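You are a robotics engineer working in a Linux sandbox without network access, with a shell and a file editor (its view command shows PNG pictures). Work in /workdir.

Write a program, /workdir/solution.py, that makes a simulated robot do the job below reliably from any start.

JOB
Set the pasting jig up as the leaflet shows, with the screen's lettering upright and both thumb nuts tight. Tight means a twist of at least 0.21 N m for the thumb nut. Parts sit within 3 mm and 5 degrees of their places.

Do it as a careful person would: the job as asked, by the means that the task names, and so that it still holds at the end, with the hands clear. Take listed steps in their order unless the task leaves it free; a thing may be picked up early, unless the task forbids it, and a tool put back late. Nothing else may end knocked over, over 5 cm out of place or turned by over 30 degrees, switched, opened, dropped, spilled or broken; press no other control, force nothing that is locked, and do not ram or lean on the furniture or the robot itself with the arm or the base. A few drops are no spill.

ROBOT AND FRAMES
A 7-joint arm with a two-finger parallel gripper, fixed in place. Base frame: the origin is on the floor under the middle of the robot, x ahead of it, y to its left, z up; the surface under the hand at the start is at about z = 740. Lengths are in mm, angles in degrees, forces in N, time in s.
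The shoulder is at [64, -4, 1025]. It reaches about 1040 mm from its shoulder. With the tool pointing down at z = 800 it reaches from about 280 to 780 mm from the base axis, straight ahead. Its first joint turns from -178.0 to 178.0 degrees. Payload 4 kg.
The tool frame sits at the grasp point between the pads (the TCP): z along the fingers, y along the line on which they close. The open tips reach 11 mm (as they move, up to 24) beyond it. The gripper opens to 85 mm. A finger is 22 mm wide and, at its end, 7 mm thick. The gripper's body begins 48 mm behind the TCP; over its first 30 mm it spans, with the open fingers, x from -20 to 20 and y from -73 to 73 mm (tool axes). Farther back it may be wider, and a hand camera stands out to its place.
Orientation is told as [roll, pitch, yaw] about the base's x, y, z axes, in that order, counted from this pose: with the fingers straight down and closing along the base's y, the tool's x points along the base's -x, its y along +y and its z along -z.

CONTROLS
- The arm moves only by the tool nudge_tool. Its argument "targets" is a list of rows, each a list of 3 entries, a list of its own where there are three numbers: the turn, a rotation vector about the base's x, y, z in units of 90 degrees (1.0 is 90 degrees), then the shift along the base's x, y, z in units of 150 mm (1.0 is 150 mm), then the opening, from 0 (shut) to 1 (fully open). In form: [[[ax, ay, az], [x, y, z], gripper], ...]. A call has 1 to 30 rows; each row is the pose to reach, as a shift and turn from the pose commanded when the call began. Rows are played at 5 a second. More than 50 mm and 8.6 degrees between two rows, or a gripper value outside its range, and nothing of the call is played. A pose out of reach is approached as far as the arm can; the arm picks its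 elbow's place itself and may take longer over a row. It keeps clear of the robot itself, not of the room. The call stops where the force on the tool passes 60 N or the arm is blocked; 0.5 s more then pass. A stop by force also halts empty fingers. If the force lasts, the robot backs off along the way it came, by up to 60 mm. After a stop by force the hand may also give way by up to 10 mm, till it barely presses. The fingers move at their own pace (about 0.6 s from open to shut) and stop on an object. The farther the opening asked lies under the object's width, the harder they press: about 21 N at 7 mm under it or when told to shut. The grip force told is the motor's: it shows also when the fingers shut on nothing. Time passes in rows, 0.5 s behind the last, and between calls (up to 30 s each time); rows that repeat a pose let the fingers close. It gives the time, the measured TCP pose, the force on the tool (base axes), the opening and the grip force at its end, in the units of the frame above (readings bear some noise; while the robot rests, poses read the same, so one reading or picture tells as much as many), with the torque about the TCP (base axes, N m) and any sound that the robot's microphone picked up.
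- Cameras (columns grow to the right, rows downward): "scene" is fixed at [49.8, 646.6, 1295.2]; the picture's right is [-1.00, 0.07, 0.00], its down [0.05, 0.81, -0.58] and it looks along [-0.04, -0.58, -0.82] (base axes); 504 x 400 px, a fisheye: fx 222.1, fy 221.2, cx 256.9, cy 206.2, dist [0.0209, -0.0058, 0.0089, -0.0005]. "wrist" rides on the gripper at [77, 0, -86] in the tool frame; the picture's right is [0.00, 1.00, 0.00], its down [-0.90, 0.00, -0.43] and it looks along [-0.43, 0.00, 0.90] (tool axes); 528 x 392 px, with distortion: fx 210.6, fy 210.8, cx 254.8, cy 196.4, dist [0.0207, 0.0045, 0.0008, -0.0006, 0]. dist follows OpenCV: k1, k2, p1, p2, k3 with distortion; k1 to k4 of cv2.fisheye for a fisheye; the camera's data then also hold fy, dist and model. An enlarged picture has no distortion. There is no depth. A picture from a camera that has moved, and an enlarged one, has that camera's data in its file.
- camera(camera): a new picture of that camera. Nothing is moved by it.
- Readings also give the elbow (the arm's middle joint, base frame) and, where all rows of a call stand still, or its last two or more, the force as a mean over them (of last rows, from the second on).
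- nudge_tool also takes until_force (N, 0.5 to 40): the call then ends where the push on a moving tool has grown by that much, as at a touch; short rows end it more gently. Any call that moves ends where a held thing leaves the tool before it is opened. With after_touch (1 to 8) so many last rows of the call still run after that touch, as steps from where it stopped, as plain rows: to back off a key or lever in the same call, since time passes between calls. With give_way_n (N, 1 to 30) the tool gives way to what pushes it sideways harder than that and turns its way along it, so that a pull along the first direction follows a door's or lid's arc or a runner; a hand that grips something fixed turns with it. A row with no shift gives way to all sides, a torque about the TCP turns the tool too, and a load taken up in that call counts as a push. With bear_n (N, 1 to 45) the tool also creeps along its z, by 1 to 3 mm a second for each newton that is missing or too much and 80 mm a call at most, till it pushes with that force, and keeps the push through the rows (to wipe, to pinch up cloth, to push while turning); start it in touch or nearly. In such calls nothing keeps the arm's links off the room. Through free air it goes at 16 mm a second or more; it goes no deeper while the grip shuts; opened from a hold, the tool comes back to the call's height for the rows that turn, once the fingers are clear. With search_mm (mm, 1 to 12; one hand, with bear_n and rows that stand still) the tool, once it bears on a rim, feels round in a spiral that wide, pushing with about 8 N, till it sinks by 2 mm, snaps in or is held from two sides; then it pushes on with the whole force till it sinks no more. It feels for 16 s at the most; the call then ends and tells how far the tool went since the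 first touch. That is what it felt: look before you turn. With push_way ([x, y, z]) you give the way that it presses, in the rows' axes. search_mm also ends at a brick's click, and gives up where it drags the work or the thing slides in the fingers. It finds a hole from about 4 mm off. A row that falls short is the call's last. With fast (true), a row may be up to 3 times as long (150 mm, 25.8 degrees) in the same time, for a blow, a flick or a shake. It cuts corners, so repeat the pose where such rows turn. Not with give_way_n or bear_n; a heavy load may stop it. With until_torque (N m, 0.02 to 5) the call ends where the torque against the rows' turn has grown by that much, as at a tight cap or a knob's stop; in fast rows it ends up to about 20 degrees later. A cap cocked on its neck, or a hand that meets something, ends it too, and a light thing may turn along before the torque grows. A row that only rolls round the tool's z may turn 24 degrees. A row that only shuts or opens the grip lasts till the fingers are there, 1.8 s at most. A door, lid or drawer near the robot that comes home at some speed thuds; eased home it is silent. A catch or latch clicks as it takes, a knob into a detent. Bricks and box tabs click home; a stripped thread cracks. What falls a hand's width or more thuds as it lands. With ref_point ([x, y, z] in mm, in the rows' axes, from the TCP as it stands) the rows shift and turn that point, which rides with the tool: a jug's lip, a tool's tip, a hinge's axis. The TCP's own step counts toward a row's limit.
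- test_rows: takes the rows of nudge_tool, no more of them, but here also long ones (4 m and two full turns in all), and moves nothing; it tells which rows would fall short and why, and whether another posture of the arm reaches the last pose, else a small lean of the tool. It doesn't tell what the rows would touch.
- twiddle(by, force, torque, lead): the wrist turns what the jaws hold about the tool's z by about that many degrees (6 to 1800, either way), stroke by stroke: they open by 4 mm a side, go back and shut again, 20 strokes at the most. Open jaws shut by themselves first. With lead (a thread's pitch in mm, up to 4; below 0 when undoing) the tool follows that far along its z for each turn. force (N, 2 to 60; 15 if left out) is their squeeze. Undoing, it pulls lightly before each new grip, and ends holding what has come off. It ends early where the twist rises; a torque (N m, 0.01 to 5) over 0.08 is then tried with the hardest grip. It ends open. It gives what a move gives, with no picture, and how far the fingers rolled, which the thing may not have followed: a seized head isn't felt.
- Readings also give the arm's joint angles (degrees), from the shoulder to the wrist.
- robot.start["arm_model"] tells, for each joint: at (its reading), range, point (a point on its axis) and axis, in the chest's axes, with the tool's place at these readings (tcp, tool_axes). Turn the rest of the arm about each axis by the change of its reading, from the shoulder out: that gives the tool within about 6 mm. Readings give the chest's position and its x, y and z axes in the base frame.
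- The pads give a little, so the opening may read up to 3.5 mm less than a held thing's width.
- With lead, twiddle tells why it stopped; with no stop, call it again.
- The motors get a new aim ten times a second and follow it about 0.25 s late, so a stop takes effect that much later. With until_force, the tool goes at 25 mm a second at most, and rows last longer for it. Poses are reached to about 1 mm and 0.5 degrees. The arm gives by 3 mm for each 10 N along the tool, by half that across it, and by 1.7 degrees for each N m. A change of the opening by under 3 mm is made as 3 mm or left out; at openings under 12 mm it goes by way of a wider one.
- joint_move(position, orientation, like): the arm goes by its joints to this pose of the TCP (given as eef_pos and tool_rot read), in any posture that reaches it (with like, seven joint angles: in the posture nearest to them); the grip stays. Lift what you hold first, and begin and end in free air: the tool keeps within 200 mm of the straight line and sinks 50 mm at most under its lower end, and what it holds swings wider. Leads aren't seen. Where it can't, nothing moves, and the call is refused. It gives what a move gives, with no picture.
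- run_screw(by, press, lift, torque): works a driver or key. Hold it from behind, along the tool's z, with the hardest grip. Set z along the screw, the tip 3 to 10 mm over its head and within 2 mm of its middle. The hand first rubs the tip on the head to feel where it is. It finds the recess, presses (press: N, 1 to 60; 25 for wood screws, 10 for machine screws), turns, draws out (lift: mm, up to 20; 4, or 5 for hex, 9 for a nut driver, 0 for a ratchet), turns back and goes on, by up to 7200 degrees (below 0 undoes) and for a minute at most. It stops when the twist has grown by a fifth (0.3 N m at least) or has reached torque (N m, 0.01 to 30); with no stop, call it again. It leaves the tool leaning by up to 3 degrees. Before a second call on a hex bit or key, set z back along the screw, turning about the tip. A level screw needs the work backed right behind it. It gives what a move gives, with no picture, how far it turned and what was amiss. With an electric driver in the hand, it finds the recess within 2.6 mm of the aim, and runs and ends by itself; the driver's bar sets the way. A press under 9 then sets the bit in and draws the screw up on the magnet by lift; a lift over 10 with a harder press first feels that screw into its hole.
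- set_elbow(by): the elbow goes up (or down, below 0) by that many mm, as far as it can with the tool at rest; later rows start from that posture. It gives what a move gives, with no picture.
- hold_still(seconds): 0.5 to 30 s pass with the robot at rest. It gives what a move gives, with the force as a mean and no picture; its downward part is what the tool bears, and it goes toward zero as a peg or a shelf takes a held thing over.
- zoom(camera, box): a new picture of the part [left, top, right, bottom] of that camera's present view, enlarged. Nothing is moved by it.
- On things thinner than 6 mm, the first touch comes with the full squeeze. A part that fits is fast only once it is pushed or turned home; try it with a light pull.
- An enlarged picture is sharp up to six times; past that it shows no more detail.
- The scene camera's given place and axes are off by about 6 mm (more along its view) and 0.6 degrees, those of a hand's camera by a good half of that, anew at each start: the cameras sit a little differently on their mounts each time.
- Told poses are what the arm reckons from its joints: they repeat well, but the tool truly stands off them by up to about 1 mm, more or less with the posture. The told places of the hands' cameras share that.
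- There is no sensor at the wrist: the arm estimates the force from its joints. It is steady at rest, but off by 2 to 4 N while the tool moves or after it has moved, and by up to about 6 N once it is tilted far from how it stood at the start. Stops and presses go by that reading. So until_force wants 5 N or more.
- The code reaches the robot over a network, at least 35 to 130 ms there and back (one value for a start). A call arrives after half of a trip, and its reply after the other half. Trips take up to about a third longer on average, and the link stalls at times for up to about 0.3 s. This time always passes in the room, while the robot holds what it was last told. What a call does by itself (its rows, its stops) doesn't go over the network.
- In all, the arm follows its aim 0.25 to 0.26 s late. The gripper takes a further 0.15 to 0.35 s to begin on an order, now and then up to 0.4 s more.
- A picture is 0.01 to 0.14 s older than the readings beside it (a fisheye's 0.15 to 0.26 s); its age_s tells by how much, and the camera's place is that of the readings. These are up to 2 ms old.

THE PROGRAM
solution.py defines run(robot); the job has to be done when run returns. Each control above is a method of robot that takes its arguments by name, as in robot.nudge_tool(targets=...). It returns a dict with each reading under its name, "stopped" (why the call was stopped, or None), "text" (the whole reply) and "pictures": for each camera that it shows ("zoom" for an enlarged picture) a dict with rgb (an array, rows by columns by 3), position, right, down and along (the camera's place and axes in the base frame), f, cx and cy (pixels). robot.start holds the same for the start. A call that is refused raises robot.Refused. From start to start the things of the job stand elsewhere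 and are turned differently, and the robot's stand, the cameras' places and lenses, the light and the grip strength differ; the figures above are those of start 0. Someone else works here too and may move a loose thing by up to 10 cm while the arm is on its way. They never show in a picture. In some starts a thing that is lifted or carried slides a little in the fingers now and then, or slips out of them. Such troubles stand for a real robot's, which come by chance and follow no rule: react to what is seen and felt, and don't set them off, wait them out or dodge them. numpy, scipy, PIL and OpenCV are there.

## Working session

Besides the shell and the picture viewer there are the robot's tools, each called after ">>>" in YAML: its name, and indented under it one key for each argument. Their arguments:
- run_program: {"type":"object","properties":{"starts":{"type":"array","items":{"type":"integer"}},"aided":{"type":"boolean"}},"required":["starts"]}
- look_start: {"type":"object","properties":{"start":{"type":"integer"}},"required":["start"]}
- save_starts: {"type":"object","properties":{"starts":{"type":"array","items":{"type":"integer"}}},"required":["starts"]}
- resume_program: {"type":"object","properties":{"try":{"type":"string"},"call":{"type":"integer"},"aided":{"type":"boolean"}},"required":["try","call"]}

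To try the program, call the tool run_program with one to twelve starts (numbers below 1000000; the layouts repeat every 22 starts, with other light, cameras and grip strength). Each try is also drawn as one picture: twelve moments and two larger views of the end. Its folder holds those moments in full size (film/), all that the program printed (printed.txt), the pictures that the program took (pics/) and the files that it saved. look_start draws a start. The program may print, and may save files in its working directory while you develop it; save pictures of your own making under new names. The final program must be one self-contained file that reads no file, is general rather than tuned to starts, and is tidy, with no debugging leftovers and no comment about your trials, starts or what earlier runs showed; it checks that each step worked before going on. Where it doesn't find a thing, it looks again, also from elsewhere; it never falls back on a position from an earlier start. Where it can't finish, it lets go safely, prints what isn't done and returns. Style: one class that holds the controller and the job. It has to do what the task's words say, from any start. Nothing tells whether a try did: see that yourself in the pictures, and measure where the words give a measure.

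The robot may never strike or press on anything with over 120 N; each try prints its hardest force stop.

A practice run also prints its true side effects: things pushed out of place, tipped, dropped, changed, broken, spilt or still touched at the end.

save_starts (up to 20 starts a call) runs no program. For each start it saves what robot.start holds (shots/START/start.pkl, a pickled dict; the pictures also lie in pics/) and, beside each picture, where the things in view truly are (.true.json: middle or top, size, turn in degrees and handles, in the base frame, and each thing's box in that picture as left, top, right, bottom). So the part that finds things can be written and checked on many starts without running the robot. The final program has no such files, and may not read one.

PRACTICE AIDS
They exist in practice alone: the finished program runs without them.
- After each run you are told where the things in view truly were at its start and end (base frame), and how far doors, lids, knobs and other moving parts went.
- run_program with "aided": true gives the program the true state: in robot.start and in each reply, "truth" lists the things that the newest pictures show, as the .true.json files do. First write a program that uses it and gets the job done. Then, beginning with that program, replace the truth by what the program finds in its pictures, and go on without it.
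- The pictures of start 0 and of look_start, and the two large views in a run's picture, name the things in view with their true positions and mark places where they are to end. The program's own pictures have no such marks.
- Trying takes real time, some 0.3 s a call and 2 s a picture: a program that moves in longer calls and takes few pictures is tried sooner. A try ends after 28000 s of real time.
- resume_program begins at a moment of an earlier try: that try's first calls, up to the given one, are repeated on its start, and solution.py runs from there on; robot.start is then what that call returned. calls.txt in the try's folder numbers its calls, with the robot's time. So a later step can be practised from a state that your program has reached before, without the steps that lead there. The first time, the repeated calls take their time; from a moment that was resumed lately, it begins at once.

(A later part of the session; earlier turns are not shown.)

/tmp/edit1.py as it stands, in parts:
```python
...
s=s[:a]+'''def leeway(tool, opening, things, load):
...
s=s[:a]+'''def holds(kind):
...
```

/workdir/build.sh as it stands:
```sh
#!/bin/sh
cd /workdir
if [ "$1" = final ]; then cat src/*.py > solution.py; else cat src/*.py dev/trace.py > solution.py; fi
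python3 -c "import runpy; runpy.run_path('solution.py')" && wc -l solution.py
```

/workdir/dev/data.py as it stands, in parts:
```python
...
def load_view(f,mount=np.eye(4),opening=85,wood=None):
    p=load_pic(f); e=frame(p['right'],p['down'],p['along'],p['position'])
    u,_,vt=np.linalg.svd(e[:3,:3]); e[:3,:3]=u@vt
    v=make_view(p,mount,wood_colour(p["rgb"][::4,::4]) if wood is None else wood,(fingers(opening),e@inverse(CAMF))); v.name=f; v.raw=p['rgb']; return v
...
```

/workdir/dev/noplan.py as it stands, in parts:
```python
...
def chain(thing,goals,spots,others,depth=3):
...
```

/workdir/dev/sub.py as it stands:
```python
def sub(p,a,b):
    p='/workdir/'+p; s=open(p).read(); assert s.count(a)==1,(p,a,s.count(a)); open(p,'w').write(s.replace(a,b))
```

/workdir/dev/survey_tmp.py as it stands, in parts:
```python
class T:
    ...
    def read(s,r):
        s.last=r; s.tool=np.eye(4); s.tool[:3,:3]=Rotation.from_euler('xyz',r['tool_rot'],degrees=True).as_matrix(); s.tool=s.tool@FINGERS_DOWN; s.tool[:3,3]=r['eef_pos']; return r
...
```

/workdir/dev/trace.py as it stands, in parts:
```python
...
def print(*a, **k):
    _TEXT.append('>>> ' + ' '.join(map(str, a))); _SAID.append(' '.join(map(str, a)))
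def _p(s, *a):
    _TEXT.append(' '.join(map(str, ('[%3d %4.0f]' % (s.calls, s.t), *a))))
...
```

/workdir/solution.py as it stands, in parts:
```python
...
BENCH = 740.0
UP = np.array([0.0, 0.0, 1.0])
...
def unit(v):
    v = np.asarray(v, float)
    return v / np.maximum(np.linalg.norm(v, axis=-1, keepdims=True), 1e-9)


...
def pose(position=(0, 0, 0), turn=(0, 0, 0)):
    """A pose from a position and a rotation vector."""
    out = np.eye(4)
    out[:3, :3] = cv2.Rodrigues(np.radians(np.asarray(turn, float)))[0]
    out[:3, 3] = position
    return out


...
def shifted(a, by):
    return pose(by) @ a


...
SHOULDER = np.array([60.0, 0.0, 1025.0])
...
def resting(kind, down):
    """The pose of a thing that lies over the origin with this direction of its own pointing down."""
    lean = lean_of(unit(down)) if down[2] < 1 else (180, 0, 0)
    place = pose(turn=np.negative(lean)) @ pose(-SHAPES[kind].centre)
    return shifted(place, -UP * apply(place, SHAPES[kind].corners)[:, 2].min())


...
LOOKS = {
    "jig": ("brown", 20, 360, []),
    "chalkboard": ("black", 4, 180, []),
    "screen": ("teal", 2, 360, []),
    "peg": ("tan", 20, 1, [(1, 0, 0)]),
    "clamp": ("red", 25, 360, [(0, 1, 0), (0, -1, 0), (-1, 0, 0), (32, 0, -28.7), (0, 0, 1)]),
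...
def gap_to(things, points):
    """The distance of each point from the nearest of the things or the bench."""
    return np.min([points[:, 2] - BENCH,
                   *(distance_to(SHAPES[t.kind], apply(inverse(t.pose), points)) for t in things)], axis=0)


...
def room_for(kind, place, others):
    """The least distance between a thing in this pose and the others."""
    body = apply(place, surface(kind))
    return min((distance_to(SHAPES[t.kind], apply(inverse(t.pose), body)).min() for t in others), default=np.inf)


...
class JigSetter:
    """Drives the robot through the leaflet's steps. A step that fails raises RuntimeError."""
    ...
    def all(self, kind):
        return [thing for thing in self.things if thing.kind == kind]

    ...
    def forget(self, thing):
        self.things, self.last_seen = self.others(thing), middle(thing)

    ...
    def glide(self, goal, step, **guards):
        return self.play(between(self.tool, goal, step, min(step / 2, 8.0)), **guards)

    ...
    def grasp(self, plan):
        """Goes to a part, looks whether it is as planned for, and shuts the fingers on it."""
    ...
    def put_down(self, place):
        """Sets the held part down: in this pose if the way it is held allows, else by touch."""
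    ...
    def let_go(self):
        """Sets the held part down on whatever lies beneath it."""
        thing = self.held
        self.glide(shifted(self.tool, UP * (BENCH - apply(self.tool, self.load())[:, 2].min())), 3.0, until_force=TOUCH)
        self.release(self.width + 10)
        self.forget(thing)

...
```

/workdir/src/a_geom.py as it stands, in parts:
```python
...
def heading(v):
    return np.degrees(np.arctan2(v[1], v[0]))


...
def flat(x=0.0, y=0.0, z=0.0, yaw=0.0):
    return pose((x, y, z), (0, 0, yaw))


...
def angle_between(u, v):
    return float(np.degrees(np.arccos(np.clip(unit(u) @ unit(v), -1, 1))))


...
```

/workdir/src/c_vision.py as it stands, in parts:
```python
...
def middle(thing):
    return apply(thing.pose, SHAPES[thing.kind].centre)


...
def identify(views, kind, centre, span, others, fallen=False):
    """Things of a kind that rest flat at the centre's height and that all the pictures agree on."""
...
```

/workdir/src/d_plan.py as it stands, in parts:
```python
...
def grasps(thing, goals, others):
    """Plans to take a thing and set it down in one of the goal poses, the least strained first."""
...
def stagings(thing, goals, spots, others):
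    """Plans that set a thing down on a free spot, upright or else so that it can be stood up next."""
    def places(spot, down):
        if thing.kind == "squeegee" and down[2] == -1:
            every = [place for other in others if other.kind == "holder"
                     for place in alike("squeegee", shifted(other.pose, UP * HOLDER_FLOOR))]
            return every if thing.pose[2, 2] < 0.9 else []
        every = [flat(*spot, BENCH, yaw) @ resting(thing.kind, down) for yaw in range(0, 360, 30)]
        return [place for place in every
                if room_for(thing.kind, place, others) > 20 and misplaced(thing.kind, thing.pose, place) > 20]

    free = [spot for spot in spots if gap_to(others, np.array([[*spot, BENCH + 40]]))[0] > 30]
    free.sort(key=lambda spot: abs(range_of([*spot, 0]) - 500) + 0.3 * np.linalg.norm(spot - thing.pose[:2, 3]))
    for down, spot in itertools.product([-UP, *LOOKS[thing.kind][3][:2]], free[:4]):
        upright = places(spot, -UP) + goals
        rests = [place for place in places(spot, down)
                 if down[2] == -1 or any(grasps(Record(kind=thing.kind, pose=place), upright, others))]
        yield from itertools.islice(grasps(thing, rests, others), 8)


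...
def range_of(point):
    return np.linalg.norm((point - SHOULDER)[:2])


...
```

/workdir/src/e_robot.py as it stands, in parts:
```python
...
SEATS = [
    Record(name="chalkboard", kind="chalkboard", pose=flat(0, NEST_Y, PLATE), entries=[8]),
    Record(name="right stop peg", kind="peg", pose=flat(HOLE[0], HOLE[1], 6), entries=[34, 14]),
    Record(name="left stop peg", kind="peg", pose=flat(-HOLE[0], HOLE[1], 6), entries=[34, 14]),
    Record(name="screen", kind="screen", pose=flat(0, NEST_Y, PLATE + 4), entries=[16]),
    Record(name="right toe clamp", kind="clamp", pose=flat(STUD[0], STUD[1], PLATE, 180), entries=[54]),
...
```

```bash
cd /workdir && cat /tmp/np1.txt /tmp/np2.txt
```

```text
0 110 clamp [0, 1, 0] range 551 yaw 73 room 52 ['direct'] 1s
1 106 clamp [0, -1, 0] range 381 yaw -64 room 74 ['stage90', 'direct'] 50s
2 118 clamp [-0.0, -0.0, -1.0] range 605 yaw -41 room 43 ['direct'] 0s
3 109 clamp [0, 1, 0] range 739 yaw 25 room 118 ['direct'] 1s
4 110 clamp [0, 1, 0] range 440 yaw 26 room 37 ['stage0', 'direct'] 2s
5 111 clamp [0, 0, 1] range 625 yaw -174 room 26 ['stage90', 'stage0', 'direct'] 18s
6 110 clamp [32.0, 0.0, -29.0] range 430 yaw 87 room 65 ['direct'] 0s
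7 111 clamp [-1, 0, 0] range 674 yaw 63 room 20 ['direct'] 2s
8 107 clamp [-0.0, -0.0, -1.0] range 608 yaw 36 room 42 ['direct'] 0s
9 112 clamp [32.0, 0.0, -29.0] range 845 yaw -82 room 25 ['NONE'] 97s
10 118 clamp [0, -1, 0] range 625 yaw 145 room 52 ['stage0', 'direct'] 0s
11 104 clamp [0, 0, 1] range 785 yaw 160 room 117 ['NONE'] 72s
12 100 clamp [32.0, 0.0, -29.0] range 430 yaw 111 room 102 ['direct'] 0s
13 114 clamp [32.0, 0.0, -29.0] range 409 yaw -15 room 23 ['direct'] 0s
14 118 clamp [-1, 0, 0] range 699 yaw -46 room 32 ['direct'] 0s
15 109 clamp [0, -1, 0] range 555 yaw 82 room 65 ['stage0', 'direct'] 0s
16 119 clamp [-1, 0, 0] range 500 yaw 20 room 15 ['stage90', 'stage0', 'direct'] 17s
17 106 clamp [0, 1, 0] range 531 yaw 130 room 45 ['stage0', 'direct'] 1s
18 106 clamp [32.0, 0.0, -29.0] range 562 yaw 98 room 14 ['direct'] 0s
19 105 clamp [0, 0, 1] range 522 yaw 106 room 49 ['stage90', 'direct'] 57s
20 116 clamp [0, 0, 1] range 627 yaw -137 room 51 ['stage90', 'stage0', 'direct'] 14s
21 117 clamp [0, 1, 0] range 530 yaw -47 room 71 ['stage0', 'direct'] 1s
22 114 clamp [0, -1, 0] range 394 yaw 101 room 56 ['stage0', 'direct'] 1s
23 108 clamp [0, -1, 0] range 647 yaw -81 room 88 ['direct'] 1s
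24 119 clamp [0, 0, 1] range 566 yaw 138 room 64 ['stage90', 'direct'] 18s
25 105 clamp [0, -1, 0] range 622 yaw 69 room 62 ['stage90', 'direct'] 51s
26 100 clamp [0, -1, 0] range 404 yaw -150 room 93 ['direct'] 1s
27 103 clamp [0, 1, 0] range 581 yaw 113 room 107 ['stage0', 'direct'] 1s
28 116 clamp [32.0, 0.0, -29.0] range 643 yaw -92 room 30 ['stage0', 'direct'] 1s
29 107 clamp [-1, 0, 0] range 564 yaw 20 room 93 ['direct'] 1s
30 100 clamp [-1, 0, 0] range 401 yaw 54 room 114 ['direct'] 1s
31 114 clamp [0, -1, 0] range 420 yaw -65 room 26 ['stage0', 'direct'] 1s
32 102 clamp [0, 1, 0] range 538 yaw -104 room 95 ['direct'] 0s
33 106 clamp [0, 0, 1] range 429 yaw 50 room 43 ['stage90', 'direct'] 17s
34 120 clamp [-1, 0, 0] range 750 yaw 171 room 123 ['NONE'] 35s
35 102 clamp [-1, 0, 0] range 591 yaw 173 room 21 ['stage90', 'stage0', 'direct'] 13s
36 103 clamp [0, 1, 0] range 613 yaw 60 room 31 ['stage0', 'direct'] 3s
37 104 clamp [0, 0, 1] range 800 yaw -142 room 69 ['stage90', 'stage0', 'direct'] 47s
38 117 clamp [32.0, 0.0, -29.0] range 553 yaw 7 room 60 ['stage0', 'direct'] 0s
39 107 clamp [0, -1, 0] range 696 yaw -4 room 51 ['stage0', 'direct'] 1s
40 119 clamp [0, 0, 1] range 501 yaw -43 room 17 ['stage90', 'stage0', 'direct'] 15s
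41 110 clamp [-1, 0, 0] range 464 yaw -153 room 41 ['stage0', 'direct'] 1s
42 110 clamp [-0.0, -0.0, -1.0] range 448 yaw -98 room 37 ['direct'] 0s
43 101 clamp [0, 1, 0] range 499 yaw 64 room 111 ['stage0', 'direct'] 3s
44 117 clamp [-1, 0, 0] range 502 yaw 78 room 26 ['direct'] 0s
0 118 nut [0, 0, 1] range 771 yaw -144 room 17 ['stage90', 'direct'] 209s
1 121 nut [1, 0, 0] range 617 yaw 17 room 26 ['direct'] 1s
2 116 peg [-0.0, -0.0, -1.0] range 568 yaw 167 room 20 ['direct'] 5s
3 108 peg [-0.0, -0.0, -1.0] range 664 yaw -171 room 69 ['direct'] 5s
4 121 nut [1, 0, 0] range 644 yaw 1 room 34 ['stage90', 'direct'] 38s
5 121 nut [-1, 0, 0] range 695 yaw 113 room 101 ['stage90', 'direct'] 166s
6 113 peg [1, 0, 0] range 616 yaw 167 room 72 ['direct'] 6s
7 101 squeegee [-0.0, -0.0, -1.0] range 755 yaw 126 room 21 ['direct'] 0s
8 109 peg [-0.0, -0.0, -1.0] range 672 yaw 5 room 15 ['direct'] 5s
```

```bash
cd /workdir && cp solution.py dev/solution_run032.py && cat > /tmp/ed.py <<'EOF'
exec(open('dev/sub.py').read())
sub('src/d_plan.py', '''    """Plans that set a thing down on a free spot, upright or else so that it can be stood up next."""
''', '''    """Plans that set a thing down on a free spot: upright, or so that it can be stood up next, or else as it lies."""
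''')
sub('src/d_plan.py', '''    free = [spot for spot in spots if gap_to(others, np.array([[*spot, BENCH + 40]]))[0] > 30]
    free.sort(key=lambda spot: abs(range_of([*spot, 0]) - 500) + 0.3 * np.linalg.norm(spot - thing.pose[:2, 3]))
    for down, spot in itertools.product([-UP, *LOOKS[thing.kind][3][:2]], free[:4]):
        upright = places(spot, -UP) + goals
        rests = [place for place in places(spot, down)
                 if down[2] == -1 or any(grasps(Record(kind=thing.kind, pose=place), upright, others))]
        yield from itertools.islice(grasps(thing, rests, others), 8)
''', '''    def helps(place, spot):
        return (any(grasps(thing, [place], others))
                and any(grasps(Record(kind=thing.kind, pose=place), places(spot, -UP) + goals, others)))

    free = [spot for spot in spots if gap_to(others, np.array([[*spot, BENCH + 40]]))[0] > 30]
    free.sort(key=lambda spot: abs(range_of([*spot, 0]) - 500) + 0.3 * np.linalg.norm(spot - thing.pose[:2, 3]))
    sides = LOOKS[thing.kind][3]
    lying = sorted(sides, key=lambda side: thing.pose[2, :3] @ unit(side))[:1]
    for downs, choosy in (([-UP], False), (lying + sides[:2], True), (lying, False)):
        for down, spot in itertools.product(downs, free[:4]):
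            rests = [place for place in places(spot, down) if not choosy or helps(place, spot)]
            yield from itertools.islice(grasps(thing, rests, others), 8)
''')
EOF
python3 /tmp/ed.py; awk 'length>120 {print FILENAME": "FNR": "length}' src/*.py
export OMP_NUM_THREADS=1
(timeout 570 python3 dev/noplan.py 1 60 clamp > /tmp/np1b.txt &  timeout 570 python3 dev/noplan.py 2 70 nut,peg,squeegee > /tmp/np2b.txt; wait); grep -v "\['direct" /tmp/np1b.txt /tmp/np2b.txt | cut -d: -f2; wc -l /tmp/np?b.txt
```

```text
1 106 clamp [0, -1, 0] range 381 yaw -64 room 74 ['stage90', 'direct'] 16s
4 110 clamp [0, 1, 0] range 440 yaw 26 room 37 ['stage0', 'direct'] 2s
5 111 clamp [0, 0, 1] range 625 yaw -174 room 26 ['stage90', 'stage0', 'direct'] 34s
9 112 clamp [32.0, 0.0, -29.0] range 845 yaw -82 room 25 ['NONE'] 71s
10 118 clamp [0, -1, 0] range 625 yaw 145 room 52 ['stage0', 'direct'] 0s
11 104 clamp [0, 0, 1] range 785 yaw 160 room 117 ['stage180', 'stage90', 'direct'] 55s
15 109 clamp [0, -1, 0] range 555 yaw 82 room 65 ['stage0', 'direct'] 0s
16 119 clamp [-1, 0, 0] range 500 yaw 20 room 15 ['stage90', 'direct'] 13s
17 106 clamp [0, 1, 0] range 531 yaw 130 room 45 ['stage0', 'direct'] 1s
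19 105 clamp [0, 0, 1] range 522 yaw 106 room 49 ['stage90', 'direct'] 49s
20 116 clamp [0, 0, 1] range 627 yaw -137 room 51 ['stage90', 'stage0', 'direct'] 17s
21 117 clamp [0, 1, 0] range 530 yaw -47 room 71 ['stage0', 'direct'] 1s
22 114 clamp [0, -1, 0] range 394 yaw 101 room 56 ['stage0', 'direct'] 1s
24 119 clamp [0, 0, 1] range 566 yaw 138 room 64 ['stage90', 'direct'] 44s
25 105 clamp [0, -1, 0] range 622 yaw 69 room 62 ['stage90', 'direct'] 11s
27 103 clamp [0, 1, 0] range 581 yaw 113 room 107 ['stage0', 'direct'] 1s
28 116 clamp [32.0, 0.0, -29.0] range 643 yaw -92 room 30 ['stage0', 'direct'] 1s
31 114 clamp [0, -1, 0] range 420 yaw -65 room 26 ['stage0', 'direct'] 1s
33 106 clamp [0, 0, 1] range 429 yaw 50 room 43 ['stage90', 'direct'] 34s
34 120 clamp [-1, 0, 0] range 750 yaw 171 room 123 ['stage90', 'stage0', 'direct'] 4s
35 102 clamp [-1, 0, 0] range 591 yaw 173 room 21 ['stage90', 'direct'] 7s
36 103 clamp [0, 1, 0] range 613 yaw 60 room 31 ['stage0', 'direct'] 3s
37 104 clamp [0, 0, 1] range 800 yaw -142 room 69 ['stage90', 'stage0', 'direct'] 39s
38 117 clamp [32.0, 0.0, -29.0] range 553 yaw 7 room 60 ['stage0', 'direct'] 0s
39 107 clamp [0, -1, 0] range 696 yaw -4 room 51 ['stage0', 'direct'] 1s
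40 119 clamp [0, 0, 1] range 501 yaw -43 room 17 ['stage90', 'stage0', 'direct'] 34s
41 110 clamp [-1, 0, 0] range 464 yaw -153 room 41 ['stage0', 'direct'] 1s
43 101 clamp [0, 1, 0] range 499 yaw 64 room 111 ['stage0', 'direct'] 4s
45 101 clamp [-1, 0, 0] range 805 yaw -106 room 122 ['stage90', 'direct'] 10s
46 110 clamp [0, 0, 1] range 466 yaw -33 room 72 ['stage90', 'stage0', 'direct'] 30s
49 112 clamp [0, 1, 0] range 739 yaw 17 room 16 ['stage0', 'direct'] 2s
50 116 clamp [0, -1, 0] range 641 yaw -0 room 65 ['stage0', 'direct'] 1s
53 106 clamp [0, 0, 1] range 445 yaw 19 room 16 ['stage90', 'direct'] 50s
0 118 nut [0, 0, 1] range 771 yaw -144 room 17 ['stage90', 'direct'] 215s
4 121 nut [1, 0, 0] range 644 yaw 1 room 34 ['stage90', 'direct'] 39s
5 121 nut [-1, 0, 0] range 695 yaw 113 room 101 ['stage90', 'direct'] 49s
9 121 nut [-1, 0, 0] range 724 yaw 166 room 55 ['stage90', 'direct'] 33s
18 121 nut [1, 0, 0] range 724 yaw 7 room 90 ['stage90', 'direct'] 36s
  58 /tmp/np1b.txt
  19 /tmp/np2b.txt
  77 total
```

```bash
cd /workdir && export OMP_NUM_THREADS=1 && cat > /tmp/t310.py <<'EOF'
import sys; sys.argv=['x']; __name__='m'
exec(open('/workdir/dev/noplan.py').read())
J=flat(655,195,BENCH,-90)
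others=[Record(kind='jig',pose=J),Record(kind='leaflet',pose=flat(882,303,BENCH,-96)),Record(kind='holder',pose=flat(684,-18,BENCH,-86))]+[Record(kind=s.kind,pose=J@s.pose) for s in SEATS[:5]]
v=[load_view('/workdir/runs/032_start310/pics/%s_zoom.png'%n) for n in ('233','235','237')]
f=identify(v,'clamp',np.array([724,548,BENCH]),100,others,True); print([(middle(t).round(),angle_between(t.pose[:3,2],UP),heading(t.pose[:3,0]),t.edges) for t in f])
spots=[np.array(p,float) for p in ((483,359),(507,-61),(480,116),(590,425),(671,466),(495,210))]
for t in f[:1]:
    t0=time.time(); print(chain(t,[J@SEATS[5].pose],spots,others),time.time()-t0)
EOF
python3 /tmp/t310.py
```

```text
[(array([725., 551., 750.]), 48.11186362800393, np.float64(67.82509521515301), np.float64(0.966259755807877))]
['stage48', 'stage0', 'direct'] 8.48629641532898
```

```bash
cd /workdir && ./build.sh
```

```text
1791 solution.py
```

>>> run_program:
  starts: [310,300,302,303,305,311,295,296,297,298,299,312]
  aided: true

```text
start 310: the program ran to its end; ended at 926 s after 394 calls; force stops 0; side effects: none; picture: runs/033_start310/film.png
truly, at the start (base frame, mm): pasting jig middle [655.0, 195.0, 777.0], turned -90.0 degrees; small chalkboard middle [483.0, 359.0, 750.0], turned 88.0 degrees; framed screen middle [507.0, -61.0, 754.0], turned -179.0 degrees; toe clamp middle [480.0, 116.0, 761.0], turned -122.0 degrees; stop peg middle [590.0, 425.0, 765.0], turned 29.0 degrees; toe clamp middle [671.0, 466.0, 761.0], turned 73.0 degrees; stop peg middle [495.0, 210.0, 765.0], turned 118.0 degrees; orange squeegee middle [684.0, -18.0, 773.0], turned -86.0 degrees; thumb nut middle [749.0, -52.0, 748.0], turned -8.0 degrees; thumb nut middle [610.0, 21.0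, 748.0], turned -101.0 degrees
truly, at the end (base frame, mm): pasting jig middle [655.0, 195.0, 777.0], turned -90.0 degrees; small chalkboard middle [667.0, 195.0, 770.0], turned 90.0 degrees; framed screen middle [668.0, 195.0, 778.0], turned -90.0 degrees; toe clamp middle [668.0, 108.0, 781.0], turned 89.0 degrees; stop peg middle [601.0, 240.0, 771.0], turned 23.0 degrees; toe clamp middle [668.0, 282.0, 781.0], turned -90.0 degrees; stop peg middle [601.0, 150.0, 771.0], turned 41.0 degrees; orange squeegee middle [584.0, 196.0, 774.0], turned 90.0 degrees; thumb nut middle [667.0, 297.0, 810.0], turned -22.0 degrees; thumb nut middle [667.0, 94.0, 810.0], turned 165.0 degrees; squeegee holder middle [684.0, -18.0, 749.0], turned -86.0 degrees; leaflet middle [882.0, 303.0, 873.0], turned -96.0 degrees
the peg slipped out of the fingers
real 1286 cpu 76 GOOD (2.4, 4, 'squeegee') (2.4, 4, 'squeegee')

start 300: the program ran to its end; ended at 908 s after 392 calls; force stops 0; side effects: none; picture: runs/033_start300/film.png
truly, at the start (base frame, mm): pasting jig middle [405.0, 505.0, 777.0], turned 0.0 degrees; small chalkboard middle [234.0, 324.0, 750.0], turned 8.0 degrees; framed screen middle [544.0, 344.0, 754.0], turned 7.0 degrees; toe clamp middle [167.0, 556.0, 761.0], turned -87.0 degrees; stop peg middle [233.0, 502.0, 765.0], turned -51.0 degrees; toe clamp middle [212.0, 456.0, 761.0], turned -166.0 degrees; stop peg middle [60.0, 570.0, 765.0], turned 167.0 degrees; orange squeegee middle [618.0, 578.0, 773.0], turned -2.0 degrees; thumb nut middle [625.0, 445.0, 748.0], turned -129.0 degrees; thumb nut middle [363.0, 373.0, 748.0], turned -174.0 degrees
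truly, at the end (base frame, mm): pasting jig middle [405.0, 505.0, 777.0], turned 0.0 degrees; small chalkboard middle [405.0, 516.0, 770.0], turned 0.0 degrees; framed screen middle [405.0, 516.0, 778.0], turned 0.0 degrees; toe clamp middle [317.0, 518.0, 781.0], turned 0.0 degrees; stop peg middle [450.0, 451.0, 771.0], turned -46.0 degrees; toe clamp middle [493.0, 518.0, 781.0], turned -180.0 degrees; stop peg middle [360.0, 451.0, 771.0], turned 148.0 degrees; orange squeegee middle [405.0, 433.0, 774.0], turned -180.0 degrees; thumb nut middle [303.0, 517.0, 810.0], turned -177.0 degrees; thumb nut middle [506.0, 517.0, 810.0], turned 146.0 degrees; squeegee holder middle [618.0, 578.0, 749.0], turned -2.0 degrees; leaflet middle [468.0, 786.0, 873.0], turned 11.0 degrees

real 1239 cpu 59 GOOD (1.3, 0, 'right toe clamp') (1.1, 3, 'squeegee')

start 302: the program ran to its end; ended at 965 s after 453 calls; force stops 0; side effects: none; picture: runs/033_start302/film.png
truly, at the start (base frame, mm): pasting jig middle [455.0, 505.0, 777.0], turned 0.0 degrees; small chalkboard middle [314.0, 335.0, 750.0], turned -3.0 degrees; framed screen middle [587.0, 319.0, 754.0], turned -12.0 degrees; toe clamp middle [235.0, 741.0, 761.0], turned 66.0 degrees; stop peg middle [117.0, 397.0, 765.0], turned 70.0 degrees; toe clamp middle [174.0, 410.0, 761.0], turned -15.0 degrees; stop peg middle [219.0, 541.0, 765.0], turned 21.0 degrees; orange squeegee middle [672.0, 482.0, 773.0], turned -1.0 degrees; thumb nut middle [440.0, 298.0, 748.0], turned -59.0 degrees; thumb nut middle [656.0, 555.0, 748.0], turned 153.0 degrees
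truly, at the end (base frame, mm): pasting jig middle [452.0, 496.0, 777.0], turned -4.0 degrees; small chalkboard middle [452.0, 508.0, 770.0], turned -3.0 degrees; framed screen middle [453.0, 509.0, 778.0], turned -3.0 degrees; toe clamp middle [366.0, 514.0, 781.0], turned -4.0 degrees; stop peg middle [404.0, 445.0, 771.0], turned 76.0 degrees; toe clamp middle [540.0, 502.0, 781.0], turned 176.0 degrees; stop peg middle [493.0, 439.0, 771.0], turned 12.0 degrees; orange squeegee middle [447.0, 424.0, 774.0], turned 177.0 degrees; thumb nut middle [554.0, 502.0, 810.0], turned -70.0 degrees; thumb nut middle [352.0, 514.0, 810.0], turned 113.0 degrees; squeegee holder middle [672.0, 482.0, 749.0], turned -1.0 degrees; leaflet middle [508.0, 790.0, 873.0], turned 3.0 degrees
the screen slipped out of the fingers
real 1323 cpu 62 GOOD (1.2, 0, 'left thumb nut') (1.0, 3, 'squeegee')

start 303: the program ran to its end; ended at 928 s after 428 calls; force stops 0; side effects: none; picture: runs/033_start303/film.png
truly, at the start (base frame, mm): pasting jig middle [405.0, 555.0, 777.0], turned 0.0 degrees; small chalkboard middle [270.0, 368.0, 750.0], turned 0.0 degrees; framed screen middle [488.0, 374.0, 754.0], turned 29.0 degrees; toe clamp middle [57.0, 423.0, 761.0], turned -129.0 degrees; stop peg middle [322.0, 667.0, 765.0], turned -102.0 degrees; toe clamp middle [99.0, 567.0, 761.0], turned -56.0 degrees; stop peg middle [204.0, 600.0, 765.0], turned 64.0 degrees; orange squeegee middle [622.0, 554.0, 773.0], turned 8.0 degrees; thumb nut middle [672.0, 360.0, 748.0], turned 160.0 degrees; thumb nut middle [625.0, 768.0, 748.0], turned 164.0 degrees
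truly, at the end (base frame, mm): pasting jig middle [404.0, 540.0, 777.0], turned -4.0 degrees; small chalkboard middle [405.0, 553.0, 770.0], turned -4.0 degrees; framed screen middle [405.0, 553.0, 778.0], turned -4.0 degrees; toe clamp middle [317.0, 559.0, 781.0], turned -5.0 degrees; stop peg middle [354.0, 490.0, 771.0], turned -64.0 degrees; toe clamp middle [491.0, 545.0, 781.0], turned 176.0 degrees; stop peg middle [444.0, 483.0, 771.0], turned 63.0 degrees; orange squeegee middle [397.0, 466.0, 774.0], turned 176.0 degrees; thumb nut middle [506.0, 545.0, 810.0], turned 146.0 degrees; thumb nut middle [303.0, 560.0, 810.0], turned 134.0 degrees; squeegee holder middle [622.0, 554.0, 749.0], turned 8.0 degrees; leaflet middle [309.0, 814.0, 873.0], turned -5.0 degrees

real 1288 cpu 52 GOOD (2.2, 2, 'squeegee') (2.2, 2, 'squeegee')

start 305: the program ran to its end; ended at 922 s after 423 calls; force stops 1, the hardest at 60 N; side effects: none; picture: runs/033_start305/film.png
truly, at the start (base frame, mm): pasting jig middle [605.0, 145.0, 777.0], turned -90.0 degrees; small chalkboard middle [414.0, 320.0, 750.0], turned -86.0 degrees; framed screen middle [444.0, -47.0, 754.0], turned 88.0 degrees; toe clamp middle [530.0, 412.0, 761.0], turned 26.0 degrees; stop peg middle [683.0, 363.0, 765.0], turned 140.0 degrees; toe clamp middle [602.0, 439.0, 761.0], turned 125.0 degrees; stop peg middle [719.0, 427.0, 765.0], turned -120.0 degrees; orange squeegee middle [651.0, -63.0, 773.0], turned -73.0 degrees; thumb nut middle [544.0, -108.0, 748.0], turned 24.0 degrees
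truly, at the end (base frame, mm): pasting jig middle [604.0, 144.0, 777.0], turned -91.0 degrees; small chalkboard middle [617.0, 144.0, 770.0], turned -91.0 degrees; framed screen middle [618.0, 144.0, 778.0], turned -91.0 degrees; toe clamp middle [617.0, 231.0, 781.0], turned -91.0 degrees; stop peg middle [550.0, 100.0, 771.0], turned 82.0 degrees; toe clamp middle [616.0, 57.0, 781.0], turned 90.0 degrees; stop peg middle [551.0, 190.0, 771.0], turned -151.0 degrees; orange squeegee middle [531.0, 144.0, 774.0], turned -91.0 degrees; thumb nut middle [615.0, 42.0, 810.0], turned 165.0 degrees; thumb nut middle [618.0, 245.0, 810.0], turned -18.0 degrees; squeegee holder middle [651.0, -63.0, 749.0], turned -73.0 degrees; leaflet middle [864.0, 120.0, 873.0], turned -86.0 degrees
the clamp is not where it was; the squeegee slipped out of the fingers
real 1262 cpu 57 GOOD (2.0, 0, 'screen') (1.6, 1, 'right toe clamp')

start 311: the program ran to its end; ended at 887 s after 364 calls; force stops 0; side effects: none; picture: runs/033_start311/film.png
truly, at the start (base frame, mm): pasting jig middle [596.0, 228.0, 777.0], turned 138.0 degrees; small chalkboard middle [381.0, 143.0, 750.0], turned -34.0 degrees; framed screen middle [578.0, -11.0, 754.0], turned -41.0 degrees; toe clamp middle [409.0, 294.0, 761.0], turned -138.0 degrees; stop peg middle [346.0, 345.0, 765.0], turned 69.0 degrees; toe clamp middle [463.0, 37.0, 761.0], turned 0.0 degrees; stop peg middle [493.0, 444.0, 765.0], turned -80.0 degrees; orange squeegee middle [812.0, 43.0, 773.0], turned -44.0 degrees; thumb nut middle [661.0, -94.0, 748.0], turned 43.0 degrees
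truly, at the end (base frame, mm): pasting jig middle [596.0, 228.0, 777.0], turned 138.0 degrees; small chalkboard middle [589.0, 219.0, 770.0], turned -41.0 degrees; framed screen middle [589.0, 219.0, 778.0], turned 139.0 degrees; toe clamp middle [654.0, 161.0, 781.0], turned 138.0 degrees; stop peg middle [666.0, 239.0, 771.0], turned -65.0 degrees; toe clamp middle [523.0, 277.0, 781.0], turned -42.0 degrees; stop peg middle [599.0, 298.0, 771.0], turned 143.0 degrees; orange squeegee middle [645.0, 284.0, 774.0], turned 138.0 degrees; thumb nut middle [512.0, 286.0, 810.0], turned 27.0 degrees; thumb nut middle [664.0, 152.0, 810.0], turned 75.0 degrees; leaflet middle [730.0, 425.0, 873.0], turned -36.0 degrees; squeegee holder middle [812.0, 43.0, 749.0], turned -44.0 degrees

real 1207 cpu 61 GOOD (1.6, 3, 'squeegee') (1.6, 3, 'squeegee')

start 295: the program ran to its end; ended at 856 s after 370 calls; force stops 0; side effects: none; picture: runs/033_start295/film.png
truly, at the start (base frame, mm): pasting jig middle [367.0, 523.0, 777.0], turned -178.0 degrees; small chalkboard middle [352.0, 308.0, 750.0], turned -15.0 degrees; framed screen middle [578.0, 344.0, 754.0], turned -96.0 degrees; toe clamp middle [174.0, 375.0, 761.0], turned -55.0 degrees; stop peg middle [57.0, 554.0, 765.0], turned -87.0 degrees; toe clamp middle [146.0, 471.0, 761.0], turned 109.0 degrees; stop peg middle [162.0, 567.0, 765.0], turned 91.0 degrees; orange squeegee middle [653.0, 579.0, 773.0], turned -19.0 degrees; thumb nut middle [688.0, 280.0, 748.0], turned 151.0 degrees; thumb nut middle [586.0, 492.0, 748.0], turned -76.0 degrees
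truly, at the end (base frame, mm): pasting jig middle [367.0, 522.0, 777.0], turned -178.0 degrees; small chalkboard middle [368.0, 511.0, 770.0], turned 3.0 degrees; framed screen middle [368.0, 511.0, 778.0], turned -177.0 degrees; toe clamp middle [456.0, 514.0, 781.0], turned -178.0 degrees; stop peg middle [410.0, 579.0, 771.0], turned -145.0 degrees; toe clamp middle [281.0, 507.0, 781.0], turned 3.0 degrees; stop peg middle [320.0, 575.0, 771.0], turned -25.0 degrees; orange squeegee middle [365.0, 594.0, 774.0], turned 2.0 degrees; thumb nut middle [266.0, 506.0, 810.0], turned 114.0 degrees; thumb nut middle [469.0, 515.0, 810.0], turned -101.0 degrees; leaflet middle [387.0, 768.0, 873.0], turned -10.0 degrees; squeegee holder middle [653.0, 579.0, 749.0], turned -19.0 degrees

real 1255 cpu 62 GOOD (1.8, 0, 'left toe clamp') (1.2, 3, 'squeegee')

start 296: the program ran to its end; ended at 920 s after 412 calls; force stops 0; side effects: none; picture: runs/033_start296/film.png
truly, at the start (base frame, mm): pasting jig middle [355.0, 555.0, 777.0], turned 0.0 degrees; small chalkboard middle [220.0, 368.0, 750.0], turned 8.0 degrees; framed screen middle [448.0, 373.0, 754.0], turned -157.0 degrees; toe clamp middle [13.0, 704.0, 761.0], turned 1.0 degrees; stop peg middle [194.0, 603.0, 765.0], turned 142.0 degrees; toe clamp middle [86.0, 570.0, 761.0], turned 76.0 degrees; stop peg middle [29.0, 527.0, 765.0], turned 138.0 degrees; orange squeegee middle [555.0, 517.0, 773.0], turned 0.0 degrees; thumb nut middle [634.0, 574.0, 748.0], turned -51.0 degrees; thumb nut middle [589.0, 426.0, 748.0], turned -42.0 degrees; spacer strip middle [-290.0, 565.0, 756.0], turned 0.0 degrees; spacer strip middle [-290.0, 604.0, 756.0], turned 0.0 degrees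; spacer strip middle [-290.0, 643.0, 756.0], turned 0.0 degrees; strip rest middle [-290.0, 643.0, 746.0], turned 0.0 degrees; spacer strip middle [-290.0, 682.0, 756.0], turned 0.0 degrees
truly, at the end (base frame, mm): pasting jig middle [355.0, 555.0, 777.0], turned 0.0 degrees; small chalkboard middle [355.0, 568.0, 770.0], turned 0.0 degrees; framed screen middle [355.0, 568.0, 778.0], turned 0.0 degrees; toe clamp middle [442.0, 567.0, 781.0], turned 180.0 degrees; stop peg middle [400.0, 501.0, 771.0], turned 147.0 degrees; toe clamp middle [267.0, 567.0, 781.0], turned 0.0 degrees; stop peg middle [310.0, 501.0, 771.0], turned 147.0 degrees; orange squeegee middle [355.0, 484.0, 774.0], turned 0.0 degrees; thumb nut middle [253.0, 567.0, 810.0], turned -27.0 degrees; thumb nut middle [456.0, 567.0, 810.0], turned -66.0 degrees; squeegee holder middle [555.0, 517.0, 749.0], turned 0.0 degrees; leaflet middle [415.0, 820.0, 873.0], turned -10.0 degrees
the chalkboard slipped out of the fingers; the clamp is not where it was
real 1207 cpu 60 GOOD (2.1, 2, 'squeegee') (2.1, 2, 'squeegee')

start 297: the program ran to its end; ended at 867 s after 404 calls; force stops 0; side effects: none; picture: runs/033_start297/film.png
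truly, at the start (base frame, mm): pasting jig middle [405.0, 505.0, 777.0], turned 0.0 degrees; small chalkboard middle [280.0, 324.0, 750.0], turned 3.0 degrees; framed screen middle [579.0, 327.0, 754.0], turned -7.0 degrees; toe clamp middle [114.0, 335.0, 761.0], turned -112.0 degrees; stop peg middle [240.0, 506.0, 765.0], turned 129.0 degrees; toe clamp middle [335.0, 629.0, 761.0], turned -160.0 degrees; orange squeegee middle [620.0, 520.0, 773.0], turned 11.0 degrees; thumb nut middle [599.0, 445.0, 748.0], turned 153.0 degrees; thumb nut middle [457.0, 287.0, 748.0], turned -21.0 degrees; squeegee holder middle [620.0, 520.0, 749.0], turned 11.0 degrees
truly, at the end (base frame, mm): pasting jig middle [405.0, 505.0, 777.0], turned 0.0 degrees; small chalkboard middle [405.0, 517.0, 770.0], turned 0.0 degrees; framed screen middle [405.0, 518.0, 778.0], turned 0.0 degrees; toe clamp middle [493.0, 516.0, 781.0], turned -180.0 degrees; stop peg middle [450.0, 451.0, 771.0], turned 119.0 degrees; toe clamp middle [317.0, 517.0, 781.0], turned -1.0 degrees; stop peg middle [360.0, 451.0, 771.0], turned -6.0 degrees; orange squeegee middle [405.0, 433.0, 774.0], turned 0.0 degrees; thumb nut middle [304.0, 517.0, 810.0], turned 106.0 degrees; thumb nut middle [507.0, 517.0, 810.0], turned -72.0 degrees; squeegee holder middle [620.0, 520.0, 749.0], turned 11.0 degrees; leaflet middle [489.0, 784.0, 873.0], turned 0.0 degrees

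real 1170 cpu 54 GOOD (1.3, 0, 'right toe clamp') (1.1, 3, 'squeegee')

start 298: the program ran to its end; ended at 885 s after 390 calls; force stops 0; side effects: none; picture: runs/033_start298/film.png
truly, at the start (base frame, mm): pasting jig middle [455.0, -405.0, 777.0], turned -90.0 degrees; small chalkboard middle [273.0, -314.0, 750.0], turned -94.0 degrees; framed screen middle [267.0, -606.0, 754.0], turned 112.0 degrees; toe clamp middle [408.0, -93.0, 761.0], turned -33.0 degrees; stop peg middle [523.0, -235.0, 765.0], turned 40.0 degrees; toe clamp middle [292.0, -135.0, 761.0], turned 85.0 degrees; stop peg middle [566.0, -231.0, 765.0], turned 56.0 degrees; orange squeegee middle [544.0, -658.0, 773.0], turned -72.0 degrees; thumb nut middle [571.0, -458.0, 748.0], turned 70.0 degrees; thumb nut middle [551.0, -572.0, 748.0], turned 124.0 degrees
truly, at the end (base frame, mm): pasting jig middle [455.0, -405.0, 777.0], turned -90.0 degrees; small chalkboard middle [467.0, -405.0, 770.0], turned -90.0 degrees; framed screen middle [468.0, -405.0, 778.0], turned -90.0 degrees; toe clamp middle [467.0, -318.0, 781.0], turned -90.0 degrees; stop peg middle [401.0, -360.0, 771.0], turned 12.0 degrees; toe clamp middle [467.0, -492.0, 781.0], turned 90.0 degrees; stop peg middle [401.0, -450.0, 771.0], turned 32.0 degrees; orange squeegee middle [380.0, -404.0, 774.0], turned -90.0 degrees; thumb nut middle [467.0, -506.0, 810.0], turned -16.0 degrees; thumb nut middle [467.0, -303.0, 810.0], turned 99.0 degrees; leaflet middle [739.0, -358.0, 873.0], turned -79.0 degrees; squeegee holder middle [544.0, -658.0, 749.0], turned -72.0 degrees

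real 1237 cpu 62 GOOD (2.1, 3, 'squeegee') (2.1, 3, 'squeegee')

start 299: the program ran to its end; ended at 869 s after 381 calls; force stops 0; side effects: none; picture: runs/033_start299/film.png
truly, at the start (base frame, mm): pasting jig middle [322.0, 555.0, 777.0], turned -179.0 degrees; small chalkboard middle [220.0, 355.0, 750.0], turned 176.0 degrees; framed screen middle [477.0, 375.0, 754.0], turned 22.0 degrees; toe clamp middle [111.0, 501.0, 761.0], turned -122.0 degrees; stop peg middle [18.0, 654.0, 765.0], turned 119.0 degrees; toe clamp middle [92.0, 751.0, 761.0], turned 47.0 degrees; stop peg middle [31.0, 470.0, 765.0], turned 30.0 degrees; orange squeegee middle [523.0, 622.0, 773.0], turned 1.0 degrees; thumb nut middle [613.0, 479.0, 748.0], turned 93.0 degrees; thumb nut middle [506.0, 557.0, 748.0], turned 170.0 degrees
truly, at the end (base frame, mm): pasting jig middle [322.0, 555.0, 777.0], turned -179.0 degrees; small chalkboard middle [322.0, 543.0, 770.0], turned -179.0 degrees; framed screen middle [321.0, 543.0, 778.0], turned -180.0 degrees; toe clamp middle [235.0, 542.0, 781.0], turned 1.0 degrees; stop peg middle [366.0, 610.0, 771.0], turned 61.0 degrees; toe clamp middle [410.0, 545.0, 781.0], turned -179.0 degrees; stop peg middle [276.0, 608.0, 771.0], turned 46.0 degrees; orange squeegee middle [321.0, 629.0, 774.0], turned 1.0 degrees; thumb nut middle [424.0, 545.0, 810.0], turned 38.0 degrees; thumb nut middle [221.0, 541.0, 810.0], turned -145.0 degrees; leaflet middle [439.0, 780.0, 873.0], turned 2.0 degrees; squeegee holder middle [523.0, 622.0, 749.0], turned 1.0 degrees

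real 1208 cpu 57 GOOD (1.2, 1, 'screen') (0.9, 2, 'squeegee')

start 312: the program ran to its end; ended at 1045 s after 497 calls; force stops 0; side effects: none; picture: runs/033_start312/film.png
truly, at the start (base frame, mm): pasting jig middle [455.0, 505.0, 777.0], turned 0.0 degrees; small chalkboard middle [341.0, 332.0, 750.0], turned -1.0 degrees; framed screen middle [679.0, 320.0, 754.0], turned 13.0 degrees; toe clamp middle [148.0, 452.0, 761.0], turned -137.0 degrees; stop peg middle [254.0, 443.0, 765.0], turned -156.0 degrees; toe clamp middle [207.0, 336.0, 761.0], turned 148.0 degrees; stop peg middle [112.0, 545.0, 765.0], turned -128.0 degrees; orange squeegee middle [679.0, 478.0, 773.0], turned -1.0 degrees; thumb nut middle [524.0, 390.0, 748.0], turned -166.0 degrees; thumb nut middle [745.0, 614.0, 748.0], turned 164.0 degrees; spacer strip middle [-190.0, 515.0, 756.0], turned 0.0 degrees; spacer strip middle [-190.0, 554.0, 756.0], turned 0.0 degrees; spacer strip middle [-190.0, 593.0, 756.0], turned 0.0 degrees; strip rest middle [-190.0, 593.0, 746.0], turned 0.0 degrees; spacer strip middle [-190.0, 632.0, 756.0], turned 0.0 degrees; white star middle [-120.0, 745.0, 773.0], turned 0.0 degrees
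truly, at the end (base frame, mm): pasting jig middle [443.0, 500.0, 777.0], turned -1.0 degrees; small chalkboard middle [444.0, 512.0, 770.0], turned -1.0 degrees; framed screen middle [445.0, 513.0, 778.0], turned -1.0 degrees; toe clamp middle [530.0, 509.0, 781.0], turned 179.0 degrees; stop peg middle [487.0, 444.0, 771.0], turned -163.0 degrees; toe clamp middle [357.0, 515.0, 781.0], turned -1.0 degrees; stop peg middle [397.0, 447.0, 771.0], turned -128.0 degrees; orange squeegee middle [441.0, 428.0, 774.0], turned 179.0 degrees; thumb nut middle [342.0, 514.0, 810.0], turned -136.0 degrees; thumb nut middle [545.0, 509.0, 810.0], turned 100.0 degrees; leaflet middle [461.0, 758.0, 873.0], turned -7.0 degrees; squeegee holder middle [678.0, 478.0, 749.0], turned -1.0 degrees
the screen is not where it was; the screen slipped out of the fingers; the nut is not where it was
real 1390 cpu 114 GOOD (2.1, 0, 'screen') (1.3, 3, 'squeegee')
```

```bash
cd /workdir && grep -n -B28 -A22 "slipped" runs/033_start305/trace.txt | cut -c1-260
```

```text
120-[300  594] PLAN left thumb nut direct cost 7 w 28 tilt 0 roll 34/-24 tilt2 0
121-[303  600]   part nut True [-0.34 -0.64  0.16 -0.08  0.09  2.95] 0.97/0.80/1.00 0.97/0.80/1.00
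122-[306  605]  grasped 27.5 43.8
123-[309  611]   held [-0.26 -0.31 -0.64  0.69 -0.31  0.26] 0.94/0.38/0.82 0.94/0.38/0.82
124-[311  611]   jig True [ 0.01  0.12 -0.3   0.14  0.06 -0.02] 0.77/0.50/0.53
125-[313  614]   held [ 0.03 -0.17  0.    0.03 -0.02 -0.01] 0.96/0.45/0.82 0.96/0.45/0.82
126-[315  614]   jig True [ 0.03  0.02 -0.    0.02 -0.    0.03] 0.80/0.53/0.49
127-[316  617]    ~ stopped in row 9: TOUCH F [-0.5, 0.9, 0.9] w 27.5
128-[316  617]   lower False from [ 0.07 -0.89 16.16 -0.16  0.09  0.15] to [-0.33 -0.34  5.86 -0.06 -0.11 -0.25]
129-[316  617]  inserted left thumb nut [-0.33 -0.34  5.86]
130-[322  622]   jig True [-0.16  0.05 -0.23 -0.03  0.04 -0.03] 0.86/0.57/0.61
131-[322  622]  SEATED left thumb nut [ 0.21 -0.1   5.78] 0.3 0.98/0.62
132-[325  691]    ~ fingers rolled: 900.0 | strokes: 6 F [1.5, 1.6, -0.6] w 42.4
133-[330  694]   jig True [ 0.4   0.27  0.1   0.16 -0.06 -0.12] 0.93/0.55/0.34
134-[330  694]  SEATED left thumb nut [-0.42  0.44  2.83] 0.6 0.99/0.72
135-[337  770]    ~ fingers rolled: 900.0 | strokes: 6 F [4.3, 1.2, -1.9] w 42.4
136-[342  774]   jig True [ 0.03 -0.34  0.01 -0.06  0.07 -0.04] 0.94/0.53/0.35
137-[342  774]  SEATED left thumb nut [-0.34  0.28  0.35] 0.4 1.00/0.75
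138-[349  817]    ~ fingers rolled: 352.0 | strokes: 4 | stopped: the twist at the wrist rose to the torque asked for F [3.5, 1.5, 0.4] w 42.4
139-[354  821]   jig True [ 0.03 -0.07 -0.08  0.01 -0.1  -0.05] 1.00/0.54/0.35
140-[354  821]  SEATED left thumb nut [-0.43 -0.18 -0.58] 0.7 0.98/0.70
141-[361  844]    ~ fingers rolled: 1.0 | strokes: 2 | stopped: the twist at the wrist rose to the torque asked for F [3.4, 1.6, -0.5] w 42.4
142-[366  848]   jig True [ 0.41  0.01  0.27 -0.07  0.06  0.02] 0.91/0.56/0.48
143-[366  848]  SEATED left thumb nut [ 0.25 -0.21 -0.35] 0.5 0.98/0.73
144-[367  848] PLAN squeegee direct cost 1 w 9 tilt 0 roll -67/72 tilt2 0
145-[369  853]   part squeegee True [-0.38 -0.61  1.55  0.11  0.01  0.06] 0.93/0.78/0.89 0.92/0.79/0.89
146-[372  858]  grasped 8.8 43.6
147-[373  860]    ~ stops so far: 1, the hardest at 60 N | stopped in row 6: the force on the tool passed its limit at 60 N (the readings are from after the stop); the commanded pose is now the measured one F [1.0, 0.6, -2.1] w 0.0
148:>>> the squeegee slipped out of the fingers
149-[374  861]    ~ stops so far: 1, the hardest at 60 N F [2.3, 1.2, 0.0] w 0.0
150-[375  866]    ~ stops so far: 1, the hardest at 60 N F [2.7, 1.5, -2.8] w 84.8
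151-[377  868]    ~ stops so far: 1, the hardest at 60 N F [2.8, 1.3, -0.7] w 84.8
152-[379  870]    ~ stops so far: 1, the hardest at 60 N F [1.7, 0.2, -0.7] w 84.8
153-[380  870] near [650. -62. 793.] [('holder', [650.0, -62.0, 749.0], 0), ('squeegee', [650.0, -62.0, 773.0], 0)] missing []
154-[380  870] search [('holder', [650.0, -62.0, 749.0], 0), ('squeegee', [650.0, -62.0, 773.0], 0)] missing []
155-[381  870] PLAN squeegee direct cost 9 w 9 tilt 0 roll -67/-108 tilt2 0
156-[382  874]    ~ stops so far: 1, the hardest at 60 N F [3.1, 0.6, 0.1] w 23.1
157-[383  874]   part squeegee True [ 0.01 -0.1   1.33  0.04  0.07  0.04] 0.92/0.80/0.89 0.92/0.80/0.89
158-[384  876]    ~ stops so far: 1, the hardest at 60 N F [1.8, -1.5, 1.1] w 23.1
159-[385  878]    ~ stops so far: 1, the hardest at 60 N F [1.1, 0.8, 0.4] w 23.1
160-[386  880]    ~ stops so far: 1, the hardest at 60 N F [1.3, 0.8, 0.6] w 8.8
161-[386  880]  grasped 8.8 44.0
162-[387  882]    ~ stops so far: 1, the hardest at 60 N F [2.5, 0.1, -0.1] w 8.8
163-[388  885]    ~ stops so far: 1, the hardest at 60 N F [2.6, -0.5, -2.1] w 8.8
164-[389  885]   held [-0.96  0.52  0.7   0.41 -1.04 -0.25] 0.92/0.63/0.90 0.94/0.63/0.84
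165-[391  885]   jig True [-0.27  0.13 -0.04 -0.04  0.13 -0.  ] 0.91/0.47/0.27
166-[392  887]    ~ stops so far: 1, the hardest at 60 N F [2.8, 0.2, -2.2] w 8.8
167-[393  891]    ~ stops so far: 1, the hardest at 60 N F [2.0, -1.2, -2.0] w 8.8
168-[394  891]   held [-0.03  0.54 -0.48 -0.17 -0.16 -0.03] 0.97/0.58/0.84 0.97/0.58/0.83
169-[396  891]   jig True [-0.17 -0.17  0.29 -0.07 -0.02 -0.04] 0.88/0.49/0.22
170-[397  896]    ~ stops so far: 1, the hardest at 60 N F [3.0, 5.0, 1.0] w 8.8
```

```bash
cd /workdir && cat dev/exp_drop.py; cat > dev/exp_far.py <<'EOF'

# ---- experiment: lay a clamp down far out first, then do the job up to the clamps
_survey = JigSetter.survey
def survey(s):
    _survey(s)
    rng = np.random.default_rng(int(s.jig.pose[0, 3] * 7 + s.all('clamp')[0].pose[0, 3] * 100))
    thing = max(s.all('clamp'), key=lambda t: range_of(t.pose[:3, 3])); others = s.others(thing)
    down = [(32, 0, -28.7), (32, 0, -28.7), (-1, 0, 0)][rng.integers(3)]
    rest = resting('clamp', np.array(down, float))
    goals = [s.jig.pose @ seat.pose for seat in SEATS if seat.kind == 'clamp']
    far = None
    for by in (100, 80, 60, 120):
        for side in (0, 30, -30, 60, -60):
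            p = thing.pose[:3, 3] + flat(yaw=side)[:3, :3] @ unit((thing.pose[:3, 3] - SHOULDER) * [1, 1, 0]) * by
            out = heading(p - SHOULDER)
            for dy in (0, 25, -25):
                P = flat(*p[:2], BENCH, out + dy + (0 if down[0] > 0 else 180)) @ rest
                if far is None and room_for('clamp', P, others) > 40: far = P
    _p(s, 'FAR', down, far[:3, 3], range_of(far[:3, 3]))
    spots = sorted(s.spots, key=lambda q: abs(range_of([*q, 0]) - 520))
    for q in spots:
        near = [P for P in (flat(*q, BENCH, y) @ rest for y in range(0, 360, 30)) if room_for('clamp', P, others) > 25 and any(grasps(Record(kind='clamp', pose=P), [far], others))]
        plan = next(grasps(thing, near, others), None)
        if plan: break
    else:
        return _p(s, 'NO SETUP')
    for goal in (None, far):
        if goal is not None: plan = next(grasps(thing, [far], others))
        s.grasp(plan); s.glide(shifted(s.tool, UP * 20), 4.0); s.put_down(plan.goal)
    s.tried = []
    if any(t is thing for t in s.things): s.forget(thing)
    _p(s, 'SETUP DONE')
def survey_once(s):
    try: survey(s)
    except RuntimeError as e:
        print('setup:', e)
        if s.held: s.let_go()
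JigSetter.survey = survey_once
del SEATS[6:]
del SEATS[1:3]
EOF
cat src/*.py dev/trace.py dev/exp_far.py > solution.py && python3 -c "import runpy; runpy.run_path('solution.py')"
```

```text
_play = JigSetter.play
_DROPS = []
def _dropping(s, poses, *a, **k):
    if not hasattr(s, 'rng') and s.jig:
        s.rng = np.random.default_rng(int(abs(s.mount[0, 3]) * 1e4) + int(s.tool[0, 3] * 100)); s.drops = None
    f = sys._getframe(1)
    if s.held and f.f_code.co_name == 'cross_to' and len(poses) > 8:
        if s.drops is None:
            s.drops = list(s.rng.choice(KINDS, COUNT, replace=False))
        if s.held.kind in s.drops:
            s.drops.remove(s.held.kind); i = int(s.rng.integers(3, len(poses)))
            _play(s, poses[:i], *a, **k)
            _p(s, 'DROP', s.held.kind, middle(s.held).round()); print('DROP', s.held.kind)
            s.opening = 85.0 if s.width > 60 else s.width + 14; _play(s, [s.tool] * 2); s.opening = 0.0
            poses = [s.tool]
    return _play(s, poses, *a, **k)
JigSetter.play = _dropping
```

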